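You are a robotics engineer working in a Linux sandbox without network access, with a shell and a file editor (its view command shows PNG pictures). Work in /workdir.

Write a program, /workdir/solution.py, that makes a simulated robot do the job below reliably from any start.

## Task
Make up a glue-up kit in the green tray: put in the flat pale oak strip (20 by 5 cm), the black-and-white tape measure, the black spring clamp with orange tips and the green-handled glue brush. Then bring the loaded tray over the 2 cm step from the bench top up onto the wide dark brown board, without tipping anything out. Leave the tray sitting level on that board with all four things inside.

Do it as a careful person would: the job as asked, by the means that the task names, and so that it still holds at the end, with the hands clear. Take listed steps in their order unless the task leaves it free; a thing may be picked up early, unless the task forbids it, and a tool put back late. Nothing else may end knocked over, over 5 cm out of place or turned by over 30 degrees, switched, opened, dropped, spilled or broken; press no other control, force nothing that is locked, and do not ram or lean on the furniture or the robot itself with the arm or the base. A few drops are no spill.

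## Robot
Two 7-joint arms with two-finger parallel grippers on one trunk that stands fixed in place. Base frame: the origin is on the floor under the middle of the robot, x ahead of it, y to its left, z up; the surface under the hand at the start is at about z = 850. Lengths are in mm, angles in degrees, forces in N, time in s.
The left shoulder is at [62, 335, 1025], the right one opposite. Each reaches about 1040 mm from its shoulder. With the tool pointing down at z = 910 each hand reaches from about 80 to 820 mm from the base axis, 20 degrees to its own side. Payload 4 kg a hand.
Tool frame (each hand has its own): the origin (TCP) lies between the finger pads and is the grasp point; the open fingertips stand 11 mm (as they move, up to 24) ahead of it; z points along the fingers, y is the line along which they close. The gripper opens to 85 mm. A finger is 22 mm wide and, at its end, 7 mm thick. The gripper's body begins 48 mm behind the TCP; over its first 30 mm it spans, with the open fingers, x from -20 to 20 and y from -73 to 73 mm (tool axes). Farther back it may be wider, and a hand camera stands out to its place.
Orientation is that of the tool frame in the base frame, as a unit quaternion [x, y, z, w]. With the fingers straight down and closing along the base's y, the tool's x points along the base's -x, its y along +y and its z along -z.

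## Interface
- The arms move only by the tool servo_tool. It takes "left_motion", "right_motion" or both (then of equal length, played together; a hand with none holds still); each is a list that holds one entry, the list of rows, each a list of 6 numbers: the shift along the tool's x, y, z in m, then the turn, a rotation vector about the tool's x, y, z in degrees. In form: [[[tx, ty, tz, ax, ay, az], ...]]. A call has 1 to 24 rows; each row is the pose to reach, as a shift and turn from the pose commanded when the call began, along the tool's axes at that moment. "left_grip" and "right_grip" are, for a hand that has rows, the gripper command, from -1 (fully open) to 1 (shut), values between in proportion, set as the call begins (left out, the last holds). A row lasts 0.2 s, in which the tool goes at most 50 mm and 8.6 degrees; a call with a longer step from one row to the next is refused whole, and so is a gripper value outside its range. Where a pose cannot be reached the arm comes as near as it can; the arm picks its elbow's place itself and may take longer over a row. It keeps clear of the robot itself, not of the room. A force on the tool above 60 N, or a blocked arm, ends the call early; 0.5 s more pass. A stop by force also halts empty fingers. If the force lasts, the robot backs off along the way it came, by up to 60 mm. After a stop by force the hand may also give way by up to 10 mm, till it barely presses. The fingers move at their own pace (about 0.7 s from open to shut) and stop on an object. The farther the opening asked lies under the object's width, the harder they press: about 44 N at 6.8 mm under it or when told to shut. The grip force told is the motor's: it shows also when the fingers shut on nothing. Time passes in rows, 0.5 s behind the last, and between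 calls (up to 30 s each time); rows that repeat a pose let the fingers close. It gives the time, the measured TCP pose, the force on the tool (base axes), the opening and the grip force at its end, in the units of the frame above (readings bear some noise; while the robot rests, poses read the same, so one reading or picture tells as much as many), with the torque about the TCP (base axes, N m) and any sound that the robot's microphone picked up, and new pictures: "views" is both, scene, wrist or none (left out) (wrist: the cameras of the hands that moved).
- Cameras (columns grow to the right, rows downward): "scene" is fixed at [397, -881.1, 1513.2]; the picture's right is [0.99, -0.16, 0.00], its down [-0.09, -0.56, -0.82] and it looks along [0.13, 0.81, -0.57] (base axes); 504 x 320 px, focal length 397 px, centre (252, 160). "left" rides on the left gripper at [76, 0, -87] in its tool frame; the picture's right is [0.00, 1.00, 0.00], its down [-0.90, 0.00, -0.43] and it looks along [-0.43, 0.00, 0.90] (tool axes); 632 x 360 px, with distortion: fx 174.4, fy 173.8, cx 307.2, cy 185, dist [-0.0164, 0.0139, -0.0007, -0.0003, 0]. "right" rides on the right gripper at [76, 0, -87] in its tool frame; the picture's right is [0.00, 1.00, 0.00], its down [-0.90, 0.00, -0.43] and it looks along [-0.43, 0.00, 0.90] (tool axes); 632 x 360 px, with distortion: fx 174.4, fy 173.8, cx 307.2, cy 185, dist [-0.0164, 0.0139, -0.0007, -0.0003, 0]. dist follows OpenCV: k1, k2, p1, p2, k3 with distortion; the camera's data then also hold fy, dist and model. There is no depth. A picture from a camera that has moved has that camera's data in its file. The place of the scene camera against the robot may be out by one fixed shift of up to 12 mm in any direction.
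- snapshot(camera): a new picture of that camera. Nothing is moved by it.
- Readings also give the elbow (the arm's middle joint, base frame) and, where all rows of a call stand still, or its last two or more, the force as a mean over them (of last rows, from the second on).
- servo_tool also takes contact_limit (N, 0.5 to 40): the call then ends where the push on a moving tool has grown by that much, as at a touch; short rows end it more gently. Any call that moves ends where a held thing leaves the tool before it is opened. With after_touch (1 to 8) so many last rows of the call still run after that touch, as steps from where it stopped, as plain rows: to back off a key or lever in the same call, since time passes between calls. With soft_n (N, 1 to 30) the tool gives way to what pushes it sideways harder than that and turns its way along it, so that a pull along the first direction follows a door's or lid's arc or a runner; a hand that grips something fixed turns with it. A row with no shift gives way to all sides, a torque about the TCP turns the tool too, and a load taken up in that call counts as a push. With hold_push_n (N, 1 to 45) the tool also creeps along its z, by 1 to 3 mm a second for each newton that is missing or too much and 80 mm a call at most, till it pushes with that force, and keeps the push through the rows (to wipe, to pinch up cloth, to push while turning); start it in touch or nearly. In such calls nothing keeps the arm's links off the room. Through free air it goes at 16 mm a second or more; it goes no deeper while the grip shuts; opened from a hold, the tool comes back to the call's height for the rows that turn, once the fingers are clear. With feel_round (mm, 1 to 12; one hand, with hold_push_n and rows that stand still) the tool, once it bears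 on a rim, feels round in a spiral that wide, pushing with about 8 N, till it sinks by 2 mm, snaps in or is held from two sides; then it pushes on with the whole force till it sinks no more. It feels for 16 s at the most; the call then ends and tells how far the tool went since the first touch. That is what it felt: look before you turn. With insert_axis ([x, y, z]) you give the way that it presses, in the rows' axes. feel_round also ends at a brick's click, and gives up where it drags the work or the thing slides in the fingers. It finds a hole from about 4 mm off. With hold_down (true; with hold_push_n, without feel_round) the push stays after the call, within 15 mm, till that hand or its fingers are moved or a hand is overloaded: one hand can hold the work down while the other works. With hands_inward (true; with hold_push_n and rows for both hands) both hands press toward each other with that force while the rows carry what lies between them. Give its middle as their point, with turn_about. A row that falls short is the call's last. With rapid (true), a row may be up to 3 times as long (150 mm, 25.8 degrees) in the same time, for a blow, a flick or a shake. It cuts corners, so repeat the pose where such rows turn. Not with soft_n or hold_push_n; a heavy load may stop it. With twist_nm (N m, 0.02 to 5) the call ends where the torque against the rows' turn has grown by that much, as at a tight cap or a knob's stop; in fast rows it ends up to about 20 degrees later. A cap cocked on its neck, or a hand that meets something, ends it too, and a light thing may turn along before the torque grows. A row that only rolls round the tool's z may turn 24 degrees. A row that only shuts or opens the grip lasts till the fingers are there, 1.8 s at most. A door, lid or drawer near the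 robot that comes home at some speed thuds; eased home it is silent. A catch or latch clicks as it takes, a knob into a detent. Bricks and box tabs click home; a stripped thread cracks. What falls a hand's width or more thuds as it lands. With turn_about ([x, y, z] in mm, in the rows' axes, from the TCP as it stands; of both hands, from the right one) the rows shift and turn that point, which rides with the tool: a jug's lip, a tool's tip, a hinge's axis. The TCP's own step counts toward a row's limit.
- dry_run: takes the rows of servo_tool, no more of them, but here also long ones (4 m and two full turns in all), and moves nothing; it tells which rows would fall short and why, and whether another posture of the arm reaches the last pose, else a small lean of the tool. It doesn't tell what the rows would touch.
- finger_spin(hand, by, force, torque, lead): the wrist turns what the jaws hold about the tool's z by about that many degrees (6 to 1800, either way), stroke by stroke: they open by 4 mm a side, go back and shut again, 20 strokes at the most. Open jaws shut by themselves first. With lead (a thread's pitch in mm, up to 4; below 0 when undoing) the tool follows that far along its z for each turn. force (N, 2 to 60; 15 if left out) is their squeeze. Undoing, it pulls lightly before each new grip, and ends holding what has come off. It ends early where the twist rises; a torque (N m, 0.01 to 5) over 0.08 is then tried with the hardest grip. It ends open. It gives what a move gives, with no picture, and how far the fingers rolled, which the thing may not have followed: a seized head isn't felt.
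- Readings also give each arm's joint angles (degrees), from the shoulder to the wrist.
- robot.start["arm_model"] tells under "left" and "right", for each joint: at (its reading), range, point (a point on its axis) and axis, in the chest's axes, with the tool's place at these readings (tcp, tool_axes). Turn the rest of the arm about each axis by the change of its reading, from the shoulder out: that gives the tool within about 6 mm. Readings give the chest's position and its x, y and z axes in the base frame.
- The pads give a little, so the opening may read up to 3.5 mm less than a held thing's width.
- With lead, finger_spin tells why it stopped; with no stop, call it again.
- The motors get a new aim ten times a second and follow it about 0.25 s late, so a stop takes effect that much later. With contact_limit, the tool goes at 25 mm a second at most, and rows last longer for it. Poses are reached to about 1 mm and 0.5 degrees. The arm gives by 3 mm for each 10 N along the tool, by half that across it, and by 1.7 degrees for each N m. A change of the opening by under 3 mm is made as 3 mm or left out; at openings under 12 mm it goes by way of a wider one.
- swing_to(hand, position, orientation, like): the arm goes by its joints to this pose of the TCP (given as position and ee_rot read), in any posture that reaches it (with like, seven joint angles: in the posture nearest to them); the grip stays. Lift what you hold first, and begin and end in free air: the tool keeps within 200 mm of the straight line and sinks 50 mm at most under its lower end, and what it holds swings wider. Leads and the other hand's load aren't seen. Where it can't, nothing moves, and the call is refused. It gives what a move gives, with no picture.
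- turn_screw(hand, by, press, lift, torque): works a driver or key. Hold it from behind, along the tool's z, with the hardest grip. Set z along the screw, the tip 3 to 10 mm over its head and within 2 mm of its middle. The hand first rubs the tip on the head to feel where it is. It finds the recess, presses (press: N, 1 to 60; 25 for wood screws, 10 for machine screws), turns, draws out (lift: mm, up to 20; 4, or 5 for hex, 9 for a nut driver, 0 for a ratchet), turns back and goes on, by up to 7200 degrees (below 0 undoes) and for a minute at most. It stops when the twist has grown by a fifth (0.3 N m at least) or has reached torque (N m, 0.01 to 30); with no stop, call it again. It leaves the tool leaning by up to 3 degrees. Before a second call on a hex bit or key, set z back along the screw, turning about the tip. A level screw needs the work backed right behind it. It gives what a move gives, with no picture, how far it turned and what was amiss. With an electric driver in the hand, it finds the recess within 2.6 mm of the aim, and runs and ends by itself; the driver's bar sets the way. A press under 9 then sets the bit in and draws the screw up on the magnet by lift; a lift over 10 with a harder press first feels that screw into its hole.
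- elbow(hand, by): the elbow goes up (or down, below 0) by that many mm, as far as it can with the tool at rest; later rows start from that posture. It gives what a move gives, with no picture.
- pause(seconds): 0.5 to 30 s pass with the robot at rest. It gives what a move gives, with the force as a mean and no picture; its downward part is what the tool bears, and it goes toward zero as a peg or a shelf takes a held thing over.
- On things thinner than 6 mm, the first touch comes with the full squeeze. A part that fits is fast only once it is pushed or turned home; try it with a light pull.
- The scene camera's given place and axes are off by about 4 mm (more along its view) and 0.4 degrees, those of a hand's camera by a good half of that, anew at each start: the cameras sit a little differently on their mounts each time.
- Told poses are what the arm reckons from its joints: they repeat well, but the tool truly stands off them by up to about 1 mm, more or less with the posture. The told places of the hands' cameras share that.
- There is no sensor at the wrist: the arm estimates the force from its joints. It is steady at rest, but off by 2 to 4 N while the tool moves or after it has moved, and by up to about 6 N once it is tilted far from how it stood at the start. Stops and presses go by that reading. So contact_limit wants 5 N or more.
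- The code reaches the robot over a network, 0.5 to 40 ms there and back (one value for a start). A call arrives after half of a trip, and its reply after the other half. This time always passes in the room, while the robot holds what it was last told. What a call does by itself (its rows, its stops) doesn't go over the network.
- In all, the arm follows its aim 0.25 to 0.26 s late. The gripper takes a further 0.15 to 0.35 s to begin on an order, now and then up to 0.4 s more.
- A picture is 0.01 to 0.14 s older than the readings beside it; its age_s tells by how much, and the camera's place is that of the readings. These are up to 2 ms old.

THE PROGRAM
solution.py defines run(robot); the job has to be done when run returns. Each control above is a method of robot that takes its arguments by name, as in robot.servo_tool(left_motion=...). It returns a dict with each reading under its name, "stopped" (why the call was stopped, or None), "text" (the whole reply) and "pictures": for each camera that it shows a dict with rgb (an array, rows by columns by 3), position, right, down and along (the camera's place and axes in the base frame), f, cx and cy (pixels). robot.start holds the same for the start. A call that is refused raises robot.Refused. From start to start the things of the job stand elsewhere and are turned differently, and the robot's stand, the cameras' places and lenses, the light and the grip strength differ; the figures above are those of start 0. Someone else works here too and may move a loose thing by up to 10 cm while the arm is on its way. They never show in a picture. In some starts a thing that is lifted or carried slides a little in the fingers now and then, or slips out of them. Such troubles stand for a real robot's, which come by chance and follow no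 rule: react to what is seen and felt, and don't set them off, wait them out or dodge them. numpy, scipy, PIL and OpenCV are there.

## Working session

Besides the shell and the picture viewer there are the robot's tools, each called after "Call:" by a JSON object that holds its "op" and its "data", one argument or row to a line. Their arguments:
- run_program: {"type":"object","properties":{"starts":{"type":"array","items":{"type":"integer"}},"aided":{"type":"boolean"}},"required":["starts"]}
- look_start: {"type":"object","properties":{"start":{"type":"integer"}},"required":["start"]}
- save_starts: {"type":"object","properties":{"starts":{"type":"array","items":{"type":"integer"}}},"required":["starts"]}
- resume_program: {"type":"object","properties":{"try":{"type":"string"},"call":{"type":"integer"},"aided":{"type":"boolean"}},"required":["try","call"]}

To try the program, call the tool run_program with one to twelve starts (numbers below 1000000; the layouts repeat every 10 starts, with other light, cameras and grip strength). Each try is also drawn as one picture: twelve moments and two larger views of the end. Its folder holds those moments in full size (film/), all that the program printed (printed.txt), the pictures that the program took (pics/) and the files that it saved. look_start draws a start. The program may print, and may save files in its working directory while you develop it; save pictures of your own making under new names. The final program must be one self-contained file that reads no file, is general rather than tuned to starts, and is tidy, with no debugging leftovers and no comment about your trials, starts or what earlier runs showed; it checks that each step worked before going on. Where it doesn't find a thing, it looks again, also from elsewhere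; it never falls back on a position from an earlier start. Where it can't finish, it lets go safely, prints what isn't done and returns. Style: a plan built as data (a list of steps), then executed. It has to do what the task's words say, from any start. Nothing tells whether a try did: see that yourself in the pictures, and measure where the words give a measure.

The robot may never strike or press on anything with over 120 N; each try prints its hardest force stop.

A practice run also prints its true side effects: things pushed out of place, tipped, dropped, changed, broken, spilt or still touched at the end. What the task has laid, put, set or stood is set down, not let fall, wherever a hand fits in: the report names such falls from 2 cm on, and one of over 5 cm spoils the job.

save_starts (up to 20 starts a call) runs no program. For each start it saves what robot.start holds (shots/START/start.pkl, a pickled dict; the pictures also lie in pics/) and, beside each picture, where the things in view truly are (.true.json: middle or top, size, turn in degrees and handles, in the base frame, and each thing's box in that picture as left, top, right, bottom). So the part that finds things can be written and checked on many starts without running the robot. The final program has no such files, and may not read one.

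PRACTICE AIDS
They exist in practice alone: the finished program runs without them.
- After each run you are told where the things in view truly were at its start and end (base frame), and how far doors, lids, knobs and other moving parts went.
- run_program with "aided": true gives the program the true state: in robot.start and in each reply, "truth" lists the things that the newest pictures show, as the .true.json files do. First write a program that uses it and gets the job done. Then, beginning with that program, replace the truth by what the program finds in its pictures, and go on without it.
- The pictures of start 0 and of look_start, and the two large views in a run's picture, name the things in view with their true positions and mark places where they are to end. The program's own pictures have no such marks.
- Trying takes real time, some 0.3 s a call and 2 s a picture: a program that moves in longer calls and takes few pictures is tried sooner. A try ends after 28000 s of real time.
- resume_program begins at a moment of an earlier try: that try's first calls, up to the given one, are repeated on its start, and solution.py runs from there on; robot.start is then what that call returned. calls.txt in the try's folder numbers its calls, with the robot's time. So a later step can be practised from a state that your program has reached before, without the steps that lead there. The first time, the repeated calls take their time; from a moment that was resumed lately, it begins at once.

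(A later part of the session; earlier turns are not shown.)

```bash
cd /workdir; cat dev/p5_job.py dev/p9_dev.py
```

```text
# ---------------------------------------------------------------- the robot

class Setback(Exception):
    """A step went otherwise than planned."""


class Rig:
    """The robot's controls, in terms of hand poses."""

    def __init__(self, robot):
        self.robot, self.readings = robot, dict(robot.start)
        chest = np.array(robot.start["chest position"])
        self.shoulders = {"left": chest + [60, 330, 0], "right": chest + [60, -330, 0]}

    def call(self, control, **arguments):
        try:
            reply = getattr(self.robot, control)(**arguments)
        except self.robot.Refused as refusal:
            raise Setback(f"{control} was refused: {refusal}") from refusal
        self.readings.update(reply)
        return reply

    def pose(self, hand):
        return pose_of(self.readings[hand + "_position"], self.readings[hand + "_ee_rot"])

    def gap(self, hand):
        return self.readings[hand + "_finger_gap"]

    def view(self, camera, load=()):
        """A new picture, with the robot and its load masked out."""
        picture = self.call("snapshot", camera=camera)["pictures"][camera]
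        return View(picture, robot_bulk(self.readings, self.shoulders) + list(load))

    def grip(self, hand, opening):
        self.call("servo_tool", **{hand + "_motion": [[[0.0] * 6] * 3],
                                   hand + "_grip": float(np.clip(1 - opening / 42.5, -1, 1))})

    def swing(self, hand, pose):
        """Goes through free air, into the posture that has the elbow up."""
        x, y, _ = pose[:3] - self.shoulders[hand]
        bearing = math.degrees(math.atan2(y, x)) * (-1 if hand == "left" else 1)
        reply = self.call("swing_to", hand=hand, position=pose[:3].tolist(), like=[bearing, 20, 0, 80, 0, 60, 0],
                          orientation=Rotation.from_matrix(tool_axes(pose)).as_quat().tolist())
        if reply["stopped"]:
            raise Setback(reply["stopped"])

    def move(self, hand, way, step=34, touch=None):
        """Follows the poses, step mm to a row. With touch (N), tells whether a touch ended the move."""
        way = np.array([self.pose(hand), *way], float)
        way[:, 3] = np.unwrap(way[:, 3], period=360)
        poses = subdivide(way, step, step / 5)
        options = {"contact_limit": touch} if touch else {}
        for part in np.array_split(poses, math.ceil(len(poses) / 24)):
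            here = self.pose(hand)
            axes = tool_axes(here)
            rows = np.hstack([(part[:, :3] - here[:3]) @ axes / 1000,
                              Rotation.from_matrix(axes.T @ tool_axes(part)).as_rotvec(degrees=True)])
            stopped = self.call("servo_tool", **{hand + "_motion": [rows.tolist()]}, **options)["stopped"]
            if stopped and touch and "force" in stopped:
                return True
            if stopped:
                raise Setback(stopped)
            if apart(self.pose(hand), part[-1]) > 14:
                raise Setback(f"the {hand} hand fell short")
        return False


def apart(a, b):
    """How far two places or poses lie apart, a degree counting as a millimetre."""
    return np.linalg.norm([*(a - b)[:3], *wrap((a - b)[3:])])


# ---------------------------------------------------------------- the job

ITEMS = ("strip", "tape", "clamp", "brush")
ASIDE = {"strip": 1, "tape": 0}     # the tray's axis along which an item makes room for the others
PARK = {"left": np.array([300, 560, 1130, 220, 0, 0.0]), "right": np.array([240, -590, 1130, 125, 0, 0.0])}
STATIONS = ({"left": [(340, 280, 180), (660, 300, 180)], "right": [(370, -200, 180), (680, -230, 180)]},
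            {"left": [(330, 120, 120), (600, 420, 270)], "right": [(600, -60, 230), (400, -380, 90)]})


@dataclasses.dataclass
class Move:
    """A thing's way from where it lies to a goal, with one grip of one hand."""
    name: str
    hand: str
    grip: np.void
    goal: np.ndarray
    final: bool     # the goal is where the thing is to end, not a stop on the way


class Job:
    def __init__(self, robot):
        self.rig = Rig(robot)
        self.things = {}        # name: its latest sighting
        self.bench = self.clutter = None
        self.scene_shift = np.zeros(3, np.float32)      # makes the scene camera agree with the hands' cameras
        self.surveyed = self.reviewed = False
        self.out = set(HANDS)   # the hands that are not parked
        self.held = None        # the move whose thing is in the hand
        self.misses = []        # hand poses from which a grasp has failed

    # ---- what is known

    def in_tray(self, name):
        thing = self.things[name]
        corners = from_thing(relative(self.things["tray"].place, thing.place), thing.shape.corners)
        return bool((np.abs(corners[:, :2]) < TRAY_INSIDE + 7).all() and corners[:, 2].min() < TRAY_RIM - 10)

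    def contents(self):
        return [name for name in ITEMS if name in self.things and self.in_tray(name)]

    def on_board(self):
        u, v, z, yaw = relative(self.things["board"].place, self.things["tray"].place)
        return abs(u) < 95 and abs(v) < 20 and z > 15 and abs(wrap(yaw, 180)) < 30

    def strip_gap(self):
        """The room between the strip and the tray's nearer long wall."""
        strip = self.things["strip"]
        v = from_thing(relative(self.things["tray"].place, strip.place), strip.shape.corners)[:, 1]
        return TRAY_INSIDE[1] - 50 - max(v.min(), -v.max())

    def held_place(self):
        pose, grip = self.rig.pose(self.held.hand), self.held.grip["pose"]
        return compose([*pose[:3], pose[3] - grip[3]], [*-grip[:3], 0])

    def obstacles(self, without=None):
        gone = [without, *(self.contents() if without == "tray" else ())]
        return Obstacles(self.clutter, [thing for name, thing in self.things.items() if name not in gone])

    def note(self, name, sighting):
        """Takes a thing's new place; what is in the tray goes with the tray."""
        if name == "tray" and name in self.things:
            old = self.things[name].place
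            sighting.place[3] = old[3] + wrap(sighting.place[3] - old[3], 180)
            for item in self.contents():
                self.things[item].place = compose(sighting.place, relative(old, self.things[item].place))
        self.things[name] = sighting

    # ---- looking

    def supports(self, name):
        """What the thing may lie on besides the bench, the topmost first, each with its top's height."""
        names = [] if name in ("board", "cup") else ["board"] if name == "tray" else ["strip", "tray", "board"]
        found = [(other, self.things[other]) for other in names if other != name and other in self.things]
        return [(thing, thing.place[2] + (TRAY_FLOOR if other == "tray" else thing.shape.height))
                for other, thing in found if other != "strip" or "tray" in self.things and self.in_tray(other)]

    def locate(self, name, views, radius=None, doubt=1.0):
        """Looks for the thing within radius of its last place, or all over the bench; tells whether it is found.
        A sighting away from its last place has to be doubt times as good as usual."""
        last, supports, found = self.things.get(name), self.supports(name), []
        area = overlap(self.bench, around(last.place, radius)) if radius else self.bench
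        for support, z in [*supports, (None, BENCH)]:
            where = overlap(area, around(support.place, support.shape.radius)) if support else area
            if min(where[1] - where[0], where[3] - where[2]) > 10:
                found += [sighting for sighting in candidates(name, views, where, z, last)
                          if support is next((under for under, _ in supports if over(sighting, under)), None)]
        found = [sighting for sighting in found if sighting.seen > 0.3 and sighting.quality > sighting.shape.least
                 * (doubt if last and math.dist(sighting.place[:2], last.place[:2]) > 15 else 1)]
        if found:
            self.note(name, max(found, key=lambda sighting: sighting.quality))
        return bool(found)

    def view(self, camera):
        load = []
        if self.held:
            corners = self.things[self.held.name].shape.corners
            load = [from_thing(self.held_place(), np.vstack([corners, raised(corners, -12)]))]
        view = self.rig.view(camera, load).confine(self.bench)
        if not view.on_hand:
            view.eye = view.eye + self.scene_shift
        return view

    def look(self, hand, needed, also=()):
        """Finds these things again from where the hand is; the needed ones have to be seen."""
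        views = [self.view(hand), self.view("scene")]
        for name in needed:
            if not self.locate(name, views, 140) and not self.locate(name, views, 300):
                raise Setback(f"the {name} is not to be seen")
        for name in also:
            self.locate(name, views, 140, doubt=1.6)

    def survey(self):
        """Looks over the whole bench with all cameras, from further stations if anything is missing."""
        close = []
        for stations in STATIONS:
            for hand in sorted(HANDS, key=lambda hand: hand not in self.out):
                self.rise(hand)
                for x, y, heading in stations[hand]:
                    self.rig.swing(hand, np.array([x, y, FREE_AIR, heading, -25, 0]))
                    close.append(self.rig.view(hand))
                self.park(hand)
            scene = self.rig.view("scene")
            self.bench = bench_area([*close, scene])
            views = [view.confine(self.bench) for view in (*close, scene)]
            if self.locate("tray", close):
                tray = self.things["tray"]
                shifted = fit(tray.shape, [scene], tray.place, (5, 5, 5, 1.3, 0.5))
                if shifted.quality > tray.shape.least:
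                    self.scene_shift = np.float32(tray.place - shifted.place)[:3]
            scene.eye = scene.eye + self.scene_shift
            missing = [name for name in SHAPES if not self.locate(name, views)]
            if not missing:
                break
        hidden = ["cup", *self.contents()] if "tray" in self.things else ["cup"]
        if set(missing) - set(hidden):
            raise Setback("not found: " + ", ".join(missing))
        self.clutter = clutter_heights(views, self.things, self.bench)
        self.surveyed = True

    # ---- getting about

    def rise(self, hand):
        """Brings the hand into free air, from where it may swing."""
        self.out.add(hand)
        if self.rig.pose(hand)[2] < FREE_AIR - 10:
            self.travel(hand, ready_pose(self.rig.shoulders[hand], self.rig.pose(hand)))

    def park(self, hand):
        self.rise(hand)
        self.rig.swing(hand, PARK[hand])
        self.out.remove(hand)

    def park_all(self, but=None):
        for hand in sorted(self.out - {but}):
            self.park(hand)

    def travel(self, hand, pose):
        """Takes the hand, and what it holds, round everything on the bench to this pose."""
        bulk, step, sag, name = hand_points(round(min(self.rig.gap(hand), 85)), 12), 34, 12, None
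        if self.held:
            name, grip = self.held.name, self.held.grip["pose"]
            bulk = np.vstack([bulk, (self.things[name].shape.sole - grip[:3]) @ tool_axes(grip)])
            step, sag = (16, 14) if name == "tray" else (30, 28)
        way = route(self.rig.shoulders[hand], self.rig.pose(hand), pose, bulk, self.obstacles(name), sag, self.bench)
        if way is None:
            raise Setback(f"there is no free way for the {hand} hand")
        self.rig.move(hand, subdivide(way, 999, 90), step)
        if apart(self.rig.pose(hand), pose) > 1.5:
            self.rig.move(hand, [pose], step)

    def reach(self, hand, pose, opening):
        """Brings the empty hand, with this opening, to a pose over the bench."""
        if self.out != {hand} or apart(self.rig.pose(hand), pose) > 160:
            self.park_all(but=hand)
            self.rise(hand)
            self.rig.swing(hand, ready_pose(self.rig.shoulders[hand], pose))
        self.rig.grip(hand, opening)
        self.travel(hand, pose)

    # ---- planning

    def level(self, name):
        """The height at which a thing's underside is carried."""
        if name == "tray":
            return BENCH + self.things["board"].shape.height + 24
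        tops = [self.things[item].place[2] + self.things[item].shape.height for item in self.contents() if item != name]
        return max([self.things["tray"].place[2] + TRAY_RIM + 10, *tops]) + 31

    def goals(self, name, obstacles):
        shape = self.things[name].shape
        if name == "tray":
            return goals_on_board(shape, self.things["board"], obstacles)
        return goals_in_tray(shape, self.things["tray"].place, obstacles, ASIDE.get(name))

    def pick_costs(self, name, hand, grips, obstacles):
        place = self.things[name].place
        costs = pick_costs(self.rig.shoulders[hand], place, grips, self.level(name), obstacles)
        for miss in self.misses:
            costs += 15 * ramp(np.linalg.norm((compose(place, grips["pose"]) - miss)[:, :3], axis=1), 40, 0)
        return costs

    def plan(self, name):
        """The best move to where the thing is to end; failing that, to a place on the bench from which there is one."""
        shape, level = self.things[name].shape, self.level(name)
        grips, at_pick, at_goal = grips_of(shape), self.obstacles(), self.obstacles(name)
        picks = {hand: self.pick_costs(name, hand, grips, at_pick) for hand in HANDS}

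        def cheapest(goals, final, bound):
            move = None
            for hand in HANDS:
                best = best_pair(self.rig.shoulders[hand], grips, picks[hand], *goals, level, at_goal, bound)
                if best:
                    bound, move = best[0], Move(name, hand, *best[1:], final)
            return move

        goals = self.goals(name, at_goal)
        move = cheapest(goals, True, np.inf)
        if not move:
            places, costs = goals_on_bench(shape, self.bench, at_goal)
            onward = [onward_costs(shoulder, places, grips, *goals, level, at_goal)
                      for shoulder in self.rig.shoulders.values()]
            move = cheapest((places, costs + np.min(onward, 0)), False, np.inf)
        if not move:
            raise Setback(f"neither hand can bring the {name} to its place")
        return move

    def aim(self, move, goals, obstacles):
        """Gives the move the best of these goals for the grip it has, the nearer the better."""
        places, costs = goals
        costs = costs + 0.03 * np.array([apart(place, move.goal) for place in places])
        best = best_pair(self.rig.shoulders[move.hand], np.array([move.grip]), np.zeros(1), places, costs,
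                         self.level(move.name), obstacles)
        if best:
            move.goal = best[2]
        return bool(best)

    # ---- handling

    def approach(self, name):
        """Plans a move and brings the hand up to the thing, till that is seen where the plan has it."""
        for _ in range(4):
            move, planned = self.plan(name), self.things[name]
            before = planned.place.copy()
            self.reach(move.hand, backed(compose(before, move.grip["pose"]), LOOK_BACK), move.grip["opening"])
            self.look(move.hand, [name], ["cup"] if "cup" in self.things else [])
            thing = self.things[name]
            thing.place[3] = before[3] + wrap(thing.place[3] - before[3], thing.shape.period)
            if (thing.shape is planned.shape and apart(thing.place, before) < 16
                    and self.pick_costs(name, move.hand, np.array([move.grip]), self.obstacles())[0] < np.inf):
                return move
        raise Setback(f"the {name} is not where it was seen")

    def grasp(self, move):
        hand, thing = move.hand, self.things[move.name]
        pose = compose(thing.place, move.grip["pose"])
        self.reviewed = False
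        self.rig.move(hand, [backed(pose, 70)])
        self.rig.move(hand, [pose], 8, touch=10)
        if apart(self.rig.pose(hand), pose) > 6:
            self.misses.append(pose)
            raise Setback(f"a finger met something on the way to the {move.name}")
        self.rig.grip(hand, 0)
        if not self.gripping(move):
            self.misses.append(pose)
            raise Setback(f"the fingers did not close on the {move.name} as they should")
        self.held = move
        self.rig.move(hand, [compose(hover(thing.place, self.level(move.name)), move.grip["pose"])], 12)
        self.check_hold()

    def gripping(self, move):
        width = move.grip["width"]
        return abs(self.rig.gap(move.hand) - width) < (2.2 if width < 6 else 3 + 0.1 * width)

    def check_hold(self):
        if not self.gripping(self.held):
            raise Setback(f"the {self.held.name} has slipped")

    def carry(self, move):
        """Brings the held thing over its goal, till that is seen to be still the right place."""
        for _ in range(4):
            self.travel(move.hand, compose(hover(move.goal, self.level(move.name)), move.grip["pose"]))
            self.check_hold()
            if not move.final:
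                return
            self.look(move.hand, ["board" if move.name == "tray" else "tray"])
            before, obstacles = move.goal, self.obstacles(move.name)
            if not self.aim(move, self.goals(move.name, obstacles), obstacles):
                break
            if apart(move.goal, before) < 20:
                return
        raise Setback(f"there is no place for the {move.name} with this grip")

    def set_down(self, move):
        pose = compose(move.goal, move.grip["pose"])
        self.rig.move(move.hand, [compose(hover(move.goal, self.level(move.name)), move.grip["pose"])], 12)
        for _ in range(2):
            self.rig.move(move.hand, [raised(pose, -22)], 5, touch=12 if move.name == "tray" else 7)
            if self.rig.pose(move.hand)[2] < pose[2] + 3:
                break
        if self.rig.pose(move.hand)[2] > pose[2] + 16:
            raise Setback(f"the {move.name} met something above its place")
        self.let_go(move, move.goal)

    def let_go(self, move, place):
        """Opens the hand, draws it away and notes where the thing should lie now."""
        self.rig.grip(move.hand, max(self.rig.gap(move.hand), move.grip["width"]) + RELEASE)
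        self.held = None
        self.note(move.name, Sighting(self.things[move.name].shape, place.copy()))
        above = raised(self.rig.pose(move.hand), hover(place, self.level(move.name))[2] - place[2])
        self.rig.move(move.hand, [above], 12)
        self.rig.move(move.hand, [backed(above, 50)])

    def look_again(self, hand, name):
        """Finds a thing that has been handled, and with it the tray and what is in it."""
        needed = ["board", "tray"] if name == "tray" else [name]
        also = [other for other in self.contents() if other != name]
        if name != "tray" and self.in_tray(name):
            needed.insert(0, "tray")
        self.look(hand, needed, also)

    def put_aside(self, move):
        """Sets the held thing down on the nearest free place on the bench."""
        obstacles, pose = self.obstacles(move.name), self.rig.pose(move.hand)
        move.goal, move.final = self.held_place(), False
        self.rig.move(move.hand, [raised(pose, max(self.level(move.name) - move.goal[2], 0))], 12)
        if self.aim(move, goals_on_bench(self.things[move.name].shape, self.bench, obstacles), obstacles):
            self.carry(move)
            self.set_down(move)

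    def recover(self):
        """After a setback: puts down what is still held, frees the hand and has the bench looked over."""
        self.surveyed = False
        if self.held and self.gripping(self.held):
            with contextlib.suppress(Setback):
                self.put_aside(self.held)
        if self.held and self.gripping(self.held):
            with contextlib.suppress(Setback):
                self.rig.move(self.held.hand, [raised(self.rig.pose(self.held.hand), -220)], 9, touch=8)
        if self.held:
            place = self.held_place()
            self.note(self.held.name, Sighting(self.things[self.held.name].shape, raised(place, BENCH - place[2])))
            self.held = None
        for hand in self.out:
            pose = self.rig.pose(hand)
            if pose[2] < FREE_AIR - 10:
                with contextlib.suppress(Setback):
                    self.rig.grip(hand, self.rig.gap(hand) + 10)
                    self.rig.move(hand, [raised(pose, max(965 - pose[2], 15))], 12)

    # ---- the steps

    def bring(self, name):
        """One move of a thing toward where it is to end."""
        move = self.approach(name)
        self.grasp(move)
        self.carry(move)
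        self.set_down(move)
        self.look_again(move.hand, name)

    def slide_strip(self):
        """Pushes the strip up to the tray's long wall with shut fingers, to leave room for the other things."""
        tray, strip = self.things["tray"].place, self.things["strip"]
        local = relative(tray, strip.place)
        side = math.copysign(1, local[1])
        start, end = side * (TRAY_INSIDE[1] - 50 - self.strip_gap() - 22), side * (TRAY_INSIDE[1] - 50 - 8)
        obstacles, options = self.obstacles("strip"), []
        for hand, heading, tilt in itertools.product(HANDS, range(0, 360, 90), TILTS):
            gap = 0 if heading % 180 == 0 else 3 + 0.1 * abs(tilt)
            way = np.array([compose(tray, grip_pose([local[0], v - side * gap, 10], heading, tilt, 0))
                            for v in (start, end)])
            cost = (TILTS[tilt] + gap + cramped(hand_room(obstacles, way, np.zeros(2)), 8, 0).max()
                    + reach_cost(self.rig.shoulders[hand], way, raised(way, 90)).max() + 5 * (hand not in self.out))
            options.append((cost, hand, way))
        cost, hand, (first, last) = min(options, key=lambda option: option[0])
        if cost < np.inf:
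            self.reach(hand, raised(first, 90), 0)
            if not self.rig.move(hand, [first], 8, touch=8):
                self.rig.move(hand, [last], 5, touch=10)
            self.rig.move(hand, [first, raised(first, 90), backed(raised(first, 90), 40)], 12)
            self.rig.grip(hand, 60)
            self.look_again(hand, "strip")

    def review(self):
        """Takes both hands clear and sees that the tray still stands where it was put."""
        self.park_all()
        before = self.things["tray"]
        if self.locate("tray", [self.view("scene")], 140):
            self.surveyed = apart(self.things["tray"].place, before.place) < 40
            self.note("tray", before)
        self.reviewed = self.surveyed


@dataclasses.dataclass(eq=False)
class Step:
    text: str
    act: object
    done: object
    tries: int = 7
    needed: bool = True


def packing(name, text):
    return Step(f"put the {text} in the tray", lambda job: job.bring(name), lambda job: job.in_tray(name))


PLAN = [
    Step("find the things on the bench", Job.survey, lambda job: job.surveyed, tries=16),
    packing("strip", "oak strip"),
    Step("slide the strip to the tray's side", Job.slide_strip,
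         lambda job: job.strip_gap() < 8 or len(job.contents()) > 1, tries=2, needed=False),
    packing("tape", "tape measure"),
    packing("clamp", "spring clamp"),
    packing("brush", "glue brush"),
    Step("bring the tray up onto the board", lambda job: job.bring("tray"), Job.on_board),
    Step("take the hands clear and look at the result", Job.review, lambda job: job.reviewed),
]


def run(robot):
    """Works at the first step that isn't done, till all are or one has used up its tries."""
    job, tried = Job(robot), collections.Counter()
    while True:
        step = next((step for step in PLAN if not step.done(job) and (step.needed or tried[step] < step.tries)), None)
        if step is None:
            print("Done: the tray stands on the board with all four things in it.")
            return
        if tried[step] == step.tries:
            break
        tried[step] += 1
        try:
            step.act(job)
        except Setback as setback:
            print(f"Setback while trying to {step.text}: {setback}")
            job.recover()
    with contextlib.suppress(Setback):
        job.park_all()
    for step in PLAN[PLAN.index(step):]:
        if step.needed:
            print("Not done:", step.text)

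# ---- development logging
import pickle, time
_LOG, _PICS, _T = [], [], {}
_NAMES={'tray':'green order tray','board':'short walnut board','cup':'pencil cup','strip':'oak offcut','tape':'tape measure','clamp':'spring clamp','brush':'glue brush'}
def _f(x): return ','.join(f'{v:.0f}' if abs(v)>=10 else f'{v:.1f}' for v in x)
def _say(*a):
    _LOG.append(' '.join(map(str,a)))
def _truth(n):
    t=_T.get(_NAMES[n])
    if not t: return None
    p=np.array([*t['centre'][:2],t['foot_top_z'][0],t['yaw']],float)
    if n=='clamp': p=compose(p,[0,-21.5,0,0])
    return p
_call=Rig.call
def _call2(self,control,**k):
    self.n=getattr(self,'n',0)+1
    r=_call(self,control,**k)
    if r.get('truth'):
        _T.clear(); _T.update({x['name']:x for x in r['truth']})
    if control=='snapshot':
        j=_JOB[0]
        _PICS.append((self.n,k['camera'],r['pictures'][k['camera']],{a:b for a,b in self.readings.items() if a not in('pictures','text','truth')},dict(_T),
            {n:(SHAPES[n].index(s.shape),s.place.copy()) for n,s in j.things.items()},(j.held.name,j.held_place()) if j.held else None,j.scene_shift))
        _say(f"  #{self.n} snap {k['camera']} pic{len(_PICS)-1}")
    else:
        h=k.get('hand') or ('left' if 'left_motion' in k else 'right')
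        held=getattr(_JOB[0],'held',None); extra=''
        if held and _truth(held.name) is not None:
            p=self.pose(h); g=held.grip['pose']; pl=compose([*p[:3],p[3]-g[3]],[*-g[:3],0]); d=relative(pl,_truth(held.name)); d[3]=wrap(d[3],180)
            extra=f"inhand {_f(d)} tilt {_T[_NAMES[held.name]]['tilt']}"
        _say(f"  #{self.n} t{r['t']} {control[:5]} {h[0]} {_f(self.pose(h))} m{reach_margin(self.shoulders[h],self.pose(h)):.0f} gap {self.gap(h)} F {_f(r[h+'_contact_force'])} J {_f(np.array(r[h+'_joint angles'])[[0,2,4,5,6]])}",
             'limit' if 'contact_limit' in k else '', 'STOP '+r['stopped'][:40] if r['stopped'] else '', 'FAR' if 'far as the arm can' in r['text'] else '', extra, ('SOUND '+str(r.get('sound'))) if r.get('sound') else '')
    return r
Rig.call=_call2
_locate=Job.locate
def _locate2(self,name,views,radius=None,doubt=1.0):
    old=self.things[name].place.copy() if name in self.things else None
    ok=_locate(self,name,views,radius,doubt); t=_truth(name); s=self.things.get(name)
    msg=f"    locate {name} {'ok' if ok else 'MISSED'}"
    if s is not None:
        msg+=f" {SHAPES[name].index(s.shape)} at {_f(s.place)} q{s.quality:.2f} s{s.seen:.1f}"
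        if old is not None: msg+=f" moved {np.hypot(*(old-s.place)[:2]):.0f}"
        if t is not None:
            d=relative(t,s.place); d[3]=wrap(d[3],s.shape.period); msg+=f" err {_f(d)}"+(' BAD' if ok and np.hypot(*d[:2])>7 or ok and (abs(d[3])>7 and name!='cup') else '')
    _say(msg); return ok
Job.locate=_locate2
def _wrap(name):
    f=getattr(Job,name)
    def g(self,*a):
        _say(name.upper(), *[(f"{x.name} {x.hand} grip {_f(x.grip['pose'])} open {x.grip['opening']} goal {_f(x.goal)} {'' if x.final else 'RELAY'}" if isinstance(x,Move) else x) for x in a])
        try: return f(self,*a)
        except Setback as e:
            _say('SETBACK in',name,e); raise
    setattr(Job,name,g)
for _n in ('approach','grasp','carry','set_down','recover','look_again'): _wrap(_n)
_JOB=[None]
_init=Job.__init__
def _init2(self,robot):
    _JOB[0]=self; _init(self,robot)
Job.__init__=_init2
_run=run
def run(robot):
    t0=time.time()
    try: _run(robot)
    finally:
        _say('real',round(time.time()-t0),'cpu',round(time.process_time()))
        j=_JOB[0]
        open('dev.txt','w').write('\n'.join(_LOG)+'\n'); np.save('clutter.npy',(j.clutter-850).clip(0,255).astype(np.uint8)) if j.clutter is not None else 0; pickle.dump((_PICS,j.bench),open('log.pkl','wb'))
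```

```bash
cd /workdir; cat build.sh sh.py; cat t4.py; cat data.py; ls runs/011_start40 runs/011_start40/film; cat runs/011_start40/dev.txt | cut -c1-170 | head -330 | grep -v "snap" | awk 'NR>60' | tail -150
```

```text
#!/bin/sh
cd /workdir
cat dev/p0_head.py dev/p1_geom.py dev/p2_view.py dev/p3_find.py dev/p4_plan.py dev/p5_job.py > solution.py
if [ "$1" = dev ]; then cat dev/p9_dev.py >> solution.py; else sed -i '/DEBUG/d' solution.py; fi
python3 -c "import solution" && wc -l solution.py
from vdev import *
import sys
def load(run):
    P,A=pickle.load(open(glob.glob(f'/workdir/runs/{run}*/log.pkl')[0],'rb')); return P,A
if __name__=='__main__':
    P,A=load(sys.argv[1]); ims=[cv2.resize(P[int(k)][2]['rgb'][:,:,::-1],(632,360)) for k in sys.argv[2:]]
    while len(ims)%3 and len(ims)>3: ims.append(ims[0]*0)
    cv2.imwrite('v/a.png',np.vstack([np.hstack(ims[i:i+3]) for i in range(0,len(ims),3)]))
# offline planning with a stand-in robot that reaches every pose
from vdev import *
import sys, vdev
store=pickle.load(open('v/store.pkl','rb'))
class Fake:
    shoulders=SH
    def __init__(s): s.p={h:PARK[h].copy() for h in HANDS}; s.g={h:85 for h in HANDS}; s.width=None; s.notes=[]
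    def pose(s,h): p=s.p[h].copy(); p[3]=wrap(p[3]); return p
    def gap(s,h): return s.g[h]
    def grip(s,h,o): s.g[h]=min(85,o) if o>0 or s.width is None else s.width
    def swing(s,h,p):
        m=reach_margin(SH[h],p)
        if m<0: s.notes.append(f'swing{m:.0f}')
        s.p[h]=np.array(p,float)
    def move(s,h,way,step=34,touch=None):
        way=np.array([s.p[h],*way],float); way[:,3]=np.unwrap(way[:,3],period=360)
        if touch and abs(way[-1][2]-s.goalz+22)<1e-6: way[-1][2]+=22
        m=reach_margin(SH[h],subdivide(way,20,5)).min()
        if m<-1: s.notes.append(f'move{m:.0f}')
        s.p[h]=way[-1]; return False
class Sim(Job):
    def __init__(s,i,jit=None):
        A,H,T=store[i]; s.rig=Fake(); s.rig.goalz=0; s.bench,s.clutter=A,H; s.things={n:Sighting(SHAPES[n][k],p.copy()) for n,(k,p) in T.items()}
        s.surveyed=True; s.reviewed=False; s.out=set(); s.held=None; s.misses=[]; s.txt=[]
    def look(s,*a): pass
    def review(s): s.park_all(); s.reviewed=True
    def grasp(s,m):
        s.rig.width=m.grip['width']; th=s.things[m.name]; O=s.obstacles()
        p=compose(th.place,m.grip['pose']); s.room=hand_room(O,p[None],np.array([m.grip['opening']]))[0]; s.m0=reach_margin(SH[m.hand],p); super().grasp(m); s.rig.width=None
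    def set_down(s,m):
        p=compose(m.goal,m.grip['pose']); s.rig.goalz=p[2]; g=m.grip['pose']; O=s.obstacles(m.name)
        ref=s.things['board' if m.name=='tray' else 'tray'].place
        I=lambda x:','.join(f'{v:.0f}' for v in x)
        s.txt.append(f"{m.name:5} {m.hand[0]} g({I(g[[0,1,3,4]])}) o{m.grip['opening']-m.grip['width']:.0f} r{s.room:.0f} m{s.m0:.0f}/{reach_margin(SH[m.hand],p):.0f} ->{'' if m.final else 'RELAY'}({I(relative(ref,m.goal) if m.final else m.goal)}) r{hand_room(O,p[None],np.array([m.grip['width']+8]))[0]:.0f}/{O.clearance(from_thing(raised(m.goal,1),s.things[m.name].shape.sole)):.0f} {' '.join(s.rig.notes)}"); s.rig.notes=[]
        super().set_down(m)
    def slide_strip(s):
        super().slide_strip(); t=s.things['tray'].place; l=relative(t,s.things['strip'].place); l[1]=np.sign(l[1])*51; s.things['strip'].place=compose(t,l)
ROUTES=[]
_route=vdev.route
def _r(sh,a,b,bulk,O,sag,bench):
    t0=time.time(); w=_route(sh,a,b,bulk,O,sag,bench)
    if w is not None and sag>12:
        P=subdivide(w,10,4); ROUTES.append((w,bulk,O)); JOB.rig.notes.append(f"[room{O.clearance(raised(from_tool(P,bulk),-sag)).min():.0f} up{w[:,2].max()-max(a[2],b[2]):.0f} turn{w[-1,3]-w[0,3]:.0f} {time.time()-t0:.1f}s]") if apart(a,b)>30 else 0
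    return w
vdev.route=_r
def picture():
    im=None
    for w,bulk,O in ROUTES:
        if im is None: im=np.stack([np.clip((O.heights-850)*3,0,255)]*3,-1).astype(np.uint8); k=0
        if apart(w[0],w[-1])<30: continue
        c=[(0,255,255),(255,255,255),(0,128,255),(0,255,0),(255,128,0),(255,0,255)][k%6]; k+=1
        cv2.polylines(im,[((w[:,:2]-MAP_ORIGIN)/2).astype(np.int32)],False,c,2)
    ROUTES.clear(); return cv2.resize(im[::-1][70:-60],None,fx=.62,fy=.62,interpolation=cv2.INTER_AREA)
def go(job):
    global JOB; JOB=job
    tried=collections.Counter()
    while (step:=next((st for st in PLAN if not st.done(job)),None)) and tried[step]<3:
        tried[step]+=1
        try: (job.review() if step.act is Job.review else job.slide_strip() if step.act is Job.slide_strip else step.act(job))
        except Setback as e: job.txt.append('SETBACK '+step.text+' '+str(e)); break
if __name__=='__main__':
  for i in map(int,sys.argv[1:]):
    t0=time.time(); job=Sim(i); go(job); print(i,f'{time.time()-t0:.0f}s'); print('\n'.join('   '+t for t in job.txt),flush=True); cv2.imwrite(f'v/r{i}.png',picture())
import pickle, glob, json, numpy as np
from tr import truth as shot_truth
def layout(i):
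    d = shot_truth(i % 10); 
    for k, v in shot_truth(i % 10 + 10).items(): d.setdefault(k, v)
    return d
def survey(i):
    L = pickle.load(open(glob.glob(f'/workdir/runs/00[78]_start{i}/log.pkl')[0], 'rb'))
    return [(tag, c, p, st) for tag, st, pics in L for c, p in pics.items()]
def shot(i):
    s = pickle.load(open(f'/workdir/shots/{i}/start.pkl', 'rb'))
    return [('start', c, p, s) for c, p in s['pictures'].items()]
runs/011_start40:
calls.txt
clutter.npy
dev.txt
film
film.png
log.pkl
pics
printed.txt
solution.py

runs/011_start40/film:
00_0s.png
01_31s.png
02_64s.png
03_83s.png
04_104s.png
05_134s.png
06_162s.png
07_205s.png
08_236s.png
09_280s.png
10_329s.png
11_335s.png
  #55 t116.4 servo r 730,-44,898,167,-15,0.3 m41 gap 31.9 F 0.3,0.0,1.0 J 35,26,-14,70,-33     
  #56 t118.5 servo r 730,-44,991,168,-15,0.1 m14 gap 31.9 F 0.4,1.0,-2.7 J 33,26,-13,85,-33    inhand -0.9,-0.2,1.2,0.4 tilt 0 
CARRY tape right grip 4.0,0.0,50,0.0,-15,0.0 open 54.0 goal 309,-129,854,269 
  #57 t125.7 servo r 310,-132,989,-91,-15,-0.2 m42 gap 31.9 F -1.2,1.0,-3.5 J 22,-3.3,-17,54,73    inhand -1.7,0.3,0.1,0.2 tilt 0 
  #58 t126.6 servo r 309,-134,991,-91,-15,0.3 m42 gap 31.9 F -1.2,0.6,-4.1 J 22,-3.1,-17,54,74    inhand -1.0,-0.2,0.7,0.5 tilt 1 
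    locate tray ok 0 at 395,-158,850,179 q0.62 s1.1 moved 6 err 4.9,-0.4,0.0,0.1
SET_DOWN tape right grip 4.0,0.0,50,0.0,-15,0.0 open 54.0 goal 315,-129,854,269 
  #61 t127.6 servo r 315,-133,991,-91,-15,-0.2 m43 gap 31.9 F -2.9,0.4,-4.2 J 22,-3.0,-17,55,73    inhand -0.9,-0.5,0.8,0.2 tilt 0 
  #62 t132.0 servo r 315,-133,903,-91,-15,-0.2 m25 gap 31.9 F -0.3,1.0,-3.8 J 21,-4.4,-22,36,81 limit STOP stopped in row 19 (right hand): the forc  inhand -0.9,-0.1,0.6,
  #63 t133.6 servo r 315,-134,903,-91,-15,-0.2 m25 gap 40.3 F -0.9,1.3,-1.1 J 20,-4.4,-22,37,81    inhand -1.5,-0.4,0.6,0.2 tilt 1 
  #64 t135.7 servo r 315,-134,991,-91,-15,-0.1 m43 gap 40.3 F -1.7,-0.4,-1.7 J 21,-3.8,-17,55,73     
  #65 t136.6 servo r 315,-146,1038,-91,-15,-0.1 m49 gap 40.3 F -1.0,1.4,-1.9 J 19,-2.6,-16,65,73     
LOOK_AGAIN right tape
    locate tray ok 0 at 392,-158,850,180 q0.58 s1.4 moved 3 err 2.4,0.0,0.0,0.8
    locate tape ok 0 at 317,-127,854,269 q0.53 s1.4 moved 5 err -1.3,1.8,-0.5,0.0
    locate strip ok 0 at 389,-213,854,360 q0.68 s1.7 moved 2 err 0.6,-2.8,-0.5,0.6
APPROACH clamp
  #68 t139.2 servo r 315,-146,1100,-91,-15,-0.2 m38 gap 40.3 F -0.4,0.4,-1.8 J 19,-2.5,-14,76,70     
  #69 t143.4 swing r 240,-590,1130,125,-0.1,0.1 m25 gap 40.3 F 0.0,-0.6,-0.1 J -33,22,0.2,89,0.2     
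  #70 t149.4 swing l 268,102,1100,-105,-0.2,-0.0 m30 gap 60.1 F 0.4,-0.4,0.7 J -56,-83,-14,86,-101     
  #71 t151.2 servo l 268,102,1100,-105,-0.2,-0.0 m30 gap 79.2 F 0.4,-0.4,0.6 J -56,-83,-14,86,-101     
  #72 t153.4 servo l 269,103,963,-105,0.1,-0.1 m43 gap 79.2 F 0.5,-1.1,1.6 J -72,-98,-24,64,-90     
    locate clamp ok 0 at 276,116,850,256 q0.32 s1.7 moved 6 err 4.3,-1.3,1.0,-0.5
    locate cup ok 0 at 447,34,850,-0.2 q0.31 s1.8 moved 0 err 2.7,-4.8,0.0,-0.2
GRASP clamp left grip 19,0.0,24,0.0,0.0,0.0 open 79.0 goal 424,-138,854,180 
  #75 t154.7 servo l 272,97,944,-103,0.2,0.1 m41 gap 79.2 F 0.7,0.3,0.6 J -76,-101,-27,61,-89     
  #76 t158.1 servo l 271,98,874,-103,-0.2,-0.3 m27 gap 79.2 F -0.6,0.1,1.5 J -86,-112,-37,51,-80 limit    
  #77 t159.8 servo l 271,97,874,-103,-0.2,-0.3 m27 gap 57.1 F -0.4,0.3,1.7 J -86,-112,-37,51,-80     
  #78 t162.2 servo l 271,97,975,-104,0.2,0.0 m42 gap 57.1 F -0.1,0.8,-0.9 J -71,-97,-23,66,-92    inhand -4.8,0.9,-2.2,-0.2 tilt 1 
CARRY clamp left grip 19,0.0,24,0.0,0.0,0.0 open 79.0 goal 424,-138,854,180 
  #79 t169.9 servo l 407,-138,976,180,-0.2,-0.3 m35 gap 57.1 F 0.6,0.1,-0.2 J -110,-135,-30,85,-33    inhand -4.5,-0.3,-1.5,-0.8 tilt 1 
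  #80 t170.6 servo l 405,-138,974,180,-0.3,0.3 m36 gap 57.1 F 0.5,0.6,-0.6 J -109,-135,-30,84,-33    inhand -5.3,0.1,-0.6,-0.9 tilt 1 
    locate tray ok 0 at 388,-159,850,179 q0.71 s1.0 moved 5 err -2.3,-1.2,0.0,-0.1
SET_DOWN clamp left grip 19,0.0,24,0.0,0.0,0.0 open 79.0 goal 420,-140,854,179 
  #83 t171.6 servo l 401,-139,975,179,0.5,-0.1 m35 gap 57.1 F 0.1,1.1,-0.6 J -109,-136,-30,85,-32    inhand -4.9,0.0,-2.3,-0.9 tilt 2 
  #84 t176.5 servo l 401,-140,878,179,-0.2,0.2 m50 gap 57.1 F -0.2,-0.7,0.7 J -108,-137,-33,71,-29 limit STOP stopped in row 22 (left hand): the force  inhand -4.7,0.4,-1
  #85 t178.1 servo l 401,-139,878,179,-0.2,0.1 m50 gap 65.5 F 0.1,-0.1,0.2 J -108,-137,-33,71,-29    inhand -5.6,0.7,-1.2,-1.0 tilt 2 
  #86 t180.4 servo l 401,-139,976,179,-0.3,0.2 m36 gap 65.5 F 0.3,0.6,0.6 J -109,-135,-30,84,-32     
  #87 t181.3 servo l 402,-139,1026,179,-0.2,-0.1 m27 gap 65.5 F -0.3,-0.4,0.4 J -110,-134,-30,93,-34     
LOOK_AGAIN left clamp
    locate tray ok 0 at 389,-159,850,179 q0.74 s1.8 moved 1 err -1.5,0.3,0.0,-0.1
    locate clamp ok 0 at 421,-142,854,177 q0.38 s2.0 moved 3 err 4.8,2.0,0.5,-1.4
    locate strip ok 0 at 385,-212,854,359 q0.69 s1.7 moved 2 err -1.9,-0.7,-0.5,0.4
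    locate tape ok 0 at 312,-127,854,263 q0.46 s2.0 moved 2 err -1.5,-3.3,-0.5,-6.4
APPROACH brush
  #90 t184.3 servo l 401,-140,1099,179,-0.2,-0.1 m13 gap 65.5 F 1.3,0.1,0.4 J -115,-135,-30,106,-38     
  #91 t191.1 swing l 448,326,1100,-166,0.1,0.1 m29 gap 65.5 F 0.8,0.5,0.2 J -1.2,-1.9,0.3,85,-15     
  #92 t192.8 servo l 448,326,1100,-166,0.1,0.1 m29 gap 38.4 F 0.9,0.4,0.0 J -1.2,-1.9,0.3,85,-15     
  #93 t194.2 servo l 448,326,967,-166,-0.1,-0.1 m49 gap 38.4 F 0.6,-0.6,1.4 J 1.2,0.9,-0.2,61,-14     
    locate brush ok 0 at 443,323,850,193 q0.53 s1.6 moved 2 err 1.3,-0.1,0.0,-0.6
    locate cup ok 0 at 441,34,850,-0.2 q0.37 s0.5 moved 6 err -3.3,-4.8,0.0,-0.2
GRASP brush left grip -5.0,0.0,27,0.0,0.0,0.0 open 38.0 goal 380,-203,872,359 
  #96 t195.3 servo l 447,324,947,-167,-0.1,-0.1 m45 gap 38.4 F 0.9,-0.4,0.5 J 1.3,0.6,-0.1,57,-14     
  #97 t198.6 servo l 448,324,876,-167,0.3,-0.0 m33 gap 38.4 F 0.4,-1.3,0.6 J 1.0,0.5,-0.4,45,-13 limit    
  #98 t200.3 servo l 448,324,878,-167,0.3,-0.0 m33 gap 16.0 F 0.1,-1.2,0.6 J 1.0,0.6,-0.4,45,-13     
  #99 t201.7 servo l 447,324,922,-167,0.1,0.1 m41 gap 0.0 F 0.6,0.0,-0.2 J 1.1,0.6,-0.3,53,-14  STOP stopped in row 5 (left hand): the held t  inhand -2.4,-9.5,-46,-5.2 t
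SETBACK in grasp stopped in row 5 (left hand): the held thing left the tool; the commanded pose is now the measured one
RECOVER
  #100 t203.2 servo l 447,324,923,-167,0.1,0.1 m41 gap 10.1 F 0.9,0.0,0.2 J 1.1,0.6,-0.4,53,-14     
  #101 t204.5 servo l 446,324,965,-167,0.1,0.1 m48 gap 10.1 F -0.4,0.1,0.3 J 1.1,0.7,-0.3,60,-14     
  #102 t205.9 servo l 446,324,1100,-167,-0.1,0.1 m30 gap 10.1 F 1.4,-0.2,0.3 J 1.3,0.9,-0.2,84,-14     
  #103 t208.1 swing l 340,280,1100,-180,-25,0.2 m37 gap 10.1 F 1.1,-1.1,0.6 J 13,-2.6,6.5,60,-18     
  #105 t210.8 swing l 660,300,1100,-180,-25,0.2 m47 gap 10.1 F 0.3,-1.2,0.0 J 4.5,1.7,0.6,59,-3.4     
  #107 t213.7 swing l 299,560,1130,-140,0.1,0.1 m25 gap 10.1 F 0.8,0.1,0.6 J -41,3.7,-0.3,89,4.5     
  #108 t216.4 swing r 370,-200,1100,-180,-25,0.1 m48 gap 40.3 F 0.3,0.1,-0.3 J 5.1,-23,8.0,58,-31     
  #110 t219.9 swing r 680,-229,1101,-180,-25,0.1 m50 gap 40.3 F 0.0,0.9,0.1 J 18,11,-0.9,62,-8.9     
  #112 t224.1 swing r 240,-590,1130,125,-0.1,0.1 m25 gap 40.3 F 0.6,0.0,0.3 J -48,7.8,0.1,89,0.5     
    locate tray ok 0 at 388,-160,850,179 q0.52 s2.1 moved 1 err -2.0,-0.5,0.0,0.4
    locate board ok 0 at 851,-275,850,20 q0.57 s2.3 moved 0 err -0.8,0.1,0.0,-0.1
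    locate tray ok 0 at 388,-160,850,179 q0.53 s2.8 moved 0 err -2.0,-0.5,0.0,0.2
    locate cup ok 0 at 443,38,850,0.3 q0.42 s2.6 moved 5
    locate strip ok 0 at 386,-211,854,-1.3 q0.67 s3.5 moved 2 err -0.8,-0.2,-0.5,-0.3
    locate tape ok 0 at 311,-127,854,274 q0.45 s1.7 moved 2 err -2.1,-4.0,-0.5,5.1
    locate clamp ok 0 at 423,-141,854,178 q0.25 s3.2 moved 3 err 2.8,0.7,0.5,0.0
    locate brush ok 0 at 442,335,850,188 q0.39 s2.4 moved 12 err -0.3,-2.0,0.0,0.3
APPROACH brush
  #114 t233.0 swing l 447,335,1100,-172,-0.1,0.0 m30 gap 10.1 F 0.4,0.4,0.1 J -0.8,0.2,-0.1,84,-7.2     
  #115 t234.6 servo l 447,335,1100,-172,-0.1,0.1 m30 gap 38.0 F 0.4,0.5,0.2 J -0.9,0.2,-0.1,84,-7.2     
  #116 t236.0 servo l 446,337,966,-172,-0.0,0.0 m49 gap 38.0 F 0.7,0.2,-0.2 J -1.1,0.1,-0.1,61,-7.0     
    locate brush ok 0 at 440,332,850,187 q0.53 s1.6 moved 3 err 1.8,0.3,0.0,-0.7
    locate cup ok 0 at 479,124,850,8.1 q0.21 s0.6 moved 93 err 35,85,0.0,8.1 BAD
GRASP brush left grip -5.0,0.0,27,0.0,0.0,0.0 open 38.0 goal 387,-203,872,359 
  #119 t237.1 servo l 446,333,947,-173,-0.0,0.0 m45 gap 38.0 F 1.0,0.5,0.7 J -0.8,-0.2,0.0,57,-6.8     
  #120 t240.4 servo l 445,333,878,-172,0.1,-0.0 m33 gap 38.0 F 1.4,0.0,1.2 J -0.8,-0.1,0.0,44,-6.8 limit    
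  #121 t242.1 servo l 445,333,877,-172,0.1,-0.0 m33 gap 12.0 F 1.2,0.1,1.4 J -0.8,-0.1,0.0,44,-6.8     
  #122 t244.5 servo l 445,333,979,-172,0.0,0.1 m51 gap 12.0 F 0.3,0.3,0.2 J -0.8,-0.1,0.0,63,-6.7    inhand -1.8,-0.0,-0.8,0.4 tilt 90 
CARRY brush left grip -5.0,0.0,27,0.0,0.0,0.0 open 38.0 goal 387,-203,872,359 
  #123 t251.0 servo l 316,161,978,95,0.3,-0.0 m48 gap 12.0 F 0.8,-0.4,1.3 J 12,-24,3.1,60,48    inhand -1.6,0.1,-0.8,-0.1 tilt 90 
  #124 t255.1 servo l 383,-203,978,-0.5,-0.2,-0.1 m28 gap 12.0 F 0.8,0.3,0.2 J 45,-40,30,90,108    inhand -2.0,0.0,-1.3,0.5 tilt 90 
    locate tray ok 0 at 389,-159,850,179 q0.72 s1.0 moved 1 err -1.2,-0.0,0.0,0.1
SET_DOWN brush left grip -5.0,0.0,27,0.0,0.0,0.0 open 38.0 goal 384,-203,872,359 
  #127 t256.1 servo l 379,-202,979,-1.0,0.5,0.0 m29 gap 12.0 F 1.1,-0.5,0.4 J 46,-40,31,89,107    inhand -1.9,0.5,-1.2,0.0 tilt 90 
  #128 t260.4 servo l 379,-203,899,-0.9,-0.1,-0.1 m41 gap 12.0 F 0.9,0.7,1.3 J 44,-39,32,78,105 limit STOP stopped in row 19 (left hand): the force  inhand -2.1,0.3,-0.3,
  #129 t262.1 servo l 379,-203,899,-0.9,-0.1,-0.1 m41 gap 23.9 F 1.0,0.4,0.7 J 44,-39,32,78,105    inhand -2.1,0.3,-0.3,-0.1 tilt 90 
  #130 t264.1 servo l 379,-204,980,-0.9,-0.1,-0.1 m28 gap 23.9 F 0.9,-0.7,-0.1 J 46,-40,30,90,108     
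  #131 t265.0 servo l 379,-202,1029,-0.9,-0.2,-0.1 m19 gap 23.9 F 1.5,-0.2,0.0 J 48,-39,30,98,110     
LOOK_AGAIN left brush
    locate tray ok 0 at 390,-160,850,179 q0.73 s1.2 moved 1 err -0.4,-0.5,0.0,0.1
    locate brush ok 0 at 383,-204,872,-1.2 q0.69 s1.3 moved 2 err 0.7,-1.2,-0.5,-0.2
    locate strip ok 0 at 388,-211,854,359 q0.68 s1.2 moved 0 err 0.1,-0.2,-0.5,-0.4
    locate tape ok 0 at 317,-127,854,269 q0.46 s1.0 moved 4 err -2.3,1.5,-0.5,0.4
    locate clamp ok 0 at 428,-139,854,179 q0.39 s1.6 moved 4 err -1.7,-1.6,0.5,0.8
APPROACH tray
  #134 t268.4 servo l 353,-160,1100,-0.9,-0.1,-0.2 m14 gap 23.9 F 1.8,0.4,1.1 J 46,-41,27,103,109     
  #135 t274.4 swing l 300,560,1130,-140,0.1,0.1 m25 gap 23.9 F 0.8,0.2,1.1 J -38,6.3,-0.3,89,4.4     
  #136 t278.4 swing r 346,-80,1101,179,-25,0.0 m47 gap 40.3 F 1.3,0.8,-0.2 J 11,-46,22,66,-65     
  #137 t280.2 servo r 346,-80,1101,179,-25,0.0 m47 gap 25.2 F 1.3,1.0,-0.1 J 10,-46,22,66,-65     
  #138 t281.6 servo r 345,-80,979,179,-25,0.2 m33 gap 25.2 F 0.1,1.2,0.3 J 17,-46,39,50,-88     
    locate tray ok 0 at 391,-160,850,179 q0.61 s1.2 moved 2 err 1.3,-1.0,0.0,0.1
    locate cup ok 0 at 461,68,850,0.0 q0.27 s1.4 moved 59 err 17,28,0.0,0.0 BAD
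GRASP tray right grip 6.9,-78,48,0.0,-25,0.0 open 25.0 goal 851,-275,872,200 
  #141 t282.7 servo r 356,-80,961,179,-25,0.2 m30 gap 25.2 F -0.1,0.4,0.4 J 18,-44,44,47,-91     
  #142 t286.0 servo r 386,-82,897,179,-25,-0.4 m17 gap 25.2 F 0.3,0.8,0.4 J 23,-36,59,39,-104 limit    
  #143 t287.7 servo r 386,-82,897,179,-25,-0.2 m17 gap 2.7 F 0.2,1.6,0.4 J 23,-36,59,39,-104     
  #144 t289.1 servo r 386,-82,944,179,-26,-0.9 m24 gap 3.1 F 0.4,0.1,-6.3 J 17,-43,49,44,-94    inhand 1.7,-0.6,-6.8,0.3 tilt 2 
CARRY tray right grip 6.9,-78,48,0.0,-25,0.0 open 25.0 goal 851,-275,872,200 
  #145 t292.8 servo r 601,-141,942,-170,-25,0.4 m20 gap 3.1 F -1.3,2.1,-5.9 J -5.7,-43,47,42,-50    inhand 1.1,-0.7,-12,0.3 tilt 4 
  #146 t296.6 servo r 818,-201,944,-160,-25,-0.2 m42 gap 3.1 F -0.1,1.6,-5.7 J -9.0,-52,46,61,-7.9    inhand 0.7,-1.0,-14,-0.0 tilt 4 
  #147 t297.3 servo r 818,-204,945,-160,-25,0.1 m43 gap 3.1 F 0.1,1.3,-7.0 J -8.9,-52,46,62,-7.7    inhand 1.3,-0.8,-13,0.0 tilt 4 
    locate board ok 0 at 851,-275,850,19 q0.63 s0.9 moved 0 err -1.3,0.3,0.0,-0.5
SET_DOWN tray right grip 6.9,-78,48,0.0,-25,0.0 open 25.0 goal 851,-275,872,199 
  #150 t298.4 servo r 818,-203,943,-161,-25,-0.2 m43 gap 3.1 F 0.7,0.8,-5.9 J -8.6,-52,46,62,-8.0    inhand 1.0,-0.5,-12,0.6 tilt 4 
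  #151 t300.6 servo r 818,-203,920,-160,-25,0.7 m40 gap 3.1 F -0.9,0.6,-2.3 J -8.6,-50,47,59,-9.4 limit STOP stopped in row 8 (right hand): the force  inhand 2.3,0.4,-0.7
  #152 t302.2 servo r 818,-204,920,-161,-25,0.1 m39 gap 10.7 F -0.9,1.6,-0.3 J -9.1,-50,47,58,-9.4    inhand 1.6,-0.9,-0.8,0.6 tilt 0 
  #153 t303.5 servo r 818,-203,944,-161,-25,0.1 m43 gap 10.7 F -0.9,3.2,-0.7 J -8.5,-50,45,61,-8.1     
  #154 t304.4 servo r 799,-211,990,-161,-25,0.1 m46 gap 10.7 F -0.2,2.2,-1.3 J -10,-51,43,64,-7.6     
LOOK_AGAIN right tray
    locate board MISSED 0 at 851,-275,850,19 q0.63 s0.9 moved 0 err -1.3,0.3,0.0,-0.5
    locate board MISSED 0 at 851,-275,850,19 q0.63 s0.9 moved 0 err -1.3,0.3,0.0,-0.5
SETBACK in look_again the board is not to be seen
RECOVER
  #157 t306.6 servo r 799,-211,990,-161,-25,0.1 m46 gap 20.8 F -0.9,2.1,-0.6 J -10,-51,43,64,-7.6     
  #158 t308.3 servo r 799,-211,1004,-161,-25,0.1 m48 gap 20.8 F 0.1,1.8,-1.6 J -9.7,-52,42,66,-6.7     
  #159 t309.8 servo r 750,-220,1100,-161,-25,0.1 m45 gap 20.8 F -1.2,2.1,-0.3 J -12,-55,39,75,-6.3     
  #160 t313.4 swing r 370,-201,1100,180,-25,0.0 m48 gap 20.8 F 0.8,1.0,0.4 J 7.8,-21,8.7,58,-32     
  #162 t316.2 swing r 680,-230,1100,180,-25,-0.0 m50 gap 20.8 F -0.3,1.5,0.7 J 18,11,-1.0,62,-8.8     
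  #164 t320.4 swing r 240,-590,1130,125,-0.2,0.2 m25 gap 20.8 F 0.7,0.8,0.1 J -48,6.8,0.2,89,0.6     
  #165 t323.4 swing l 340,280,1100,-180,-25,-0.0 m39 gap 23.9 F 0.5,0.0,0.6 J 13,-2.7,6.6,60,-18     
  #167 t326.1 swing l 660,300,1100,-180,-25,0.2 m47 gap 23.9 F 0.6,-0.8,0.3 J 4.7,2.0,0.5,59,-3.4     
  #169 t329.1 swing l 300,560,1130,-140,-0.1,0.1 m25 gap 23.9 F 0.7,-0.1,0.6 J -41,3.4,-0.3,89,4.3     
    locate tray ok 0 at 850,-277,872,200 q0.56 s1.6 moved 3 err 0.2,-2.5,0.0,0.5
    locate board ok 0 at 850,-272,850,20 q0.45 s2.3 moved 3 err -0.5,-2.7,0.0,-0.4
    locate tray ok 0 at 850,-277,872,200 q0.60 s2.6 moved 0 err 0.2,-2.5,0.0,0.5
    locate cup ok 0 at 182,631,850,-3.2 q0.19 s0.5 moved 629
    locate strip ok 0 at 866,-327,876,380 q0.57 s1.5 moved 2 err 0.4,-2.4,-0.5,-0.1
    locate tape ok 0 at 769,-272,876,289 q0.46 s2.3 moved 2 err -0.9,-0.0,-0.5,-0.2
    locate clamp ok 0 at 877,-249,876,198 q0.37 s2.4 moved 4 err -0.1,2.4,0.5,0.9
    locate brush ok 0 at 858,-323,894,379 q0.57 s1.9 moved 2 err 0.3,-2.9,-0.5,-0.2
    locate tray ok 0 at 850,-277,872,199 q0.82 s1.0 moved 0 err 0.3,-2.0,0.0,-0.9
real 611 cpu 40
```

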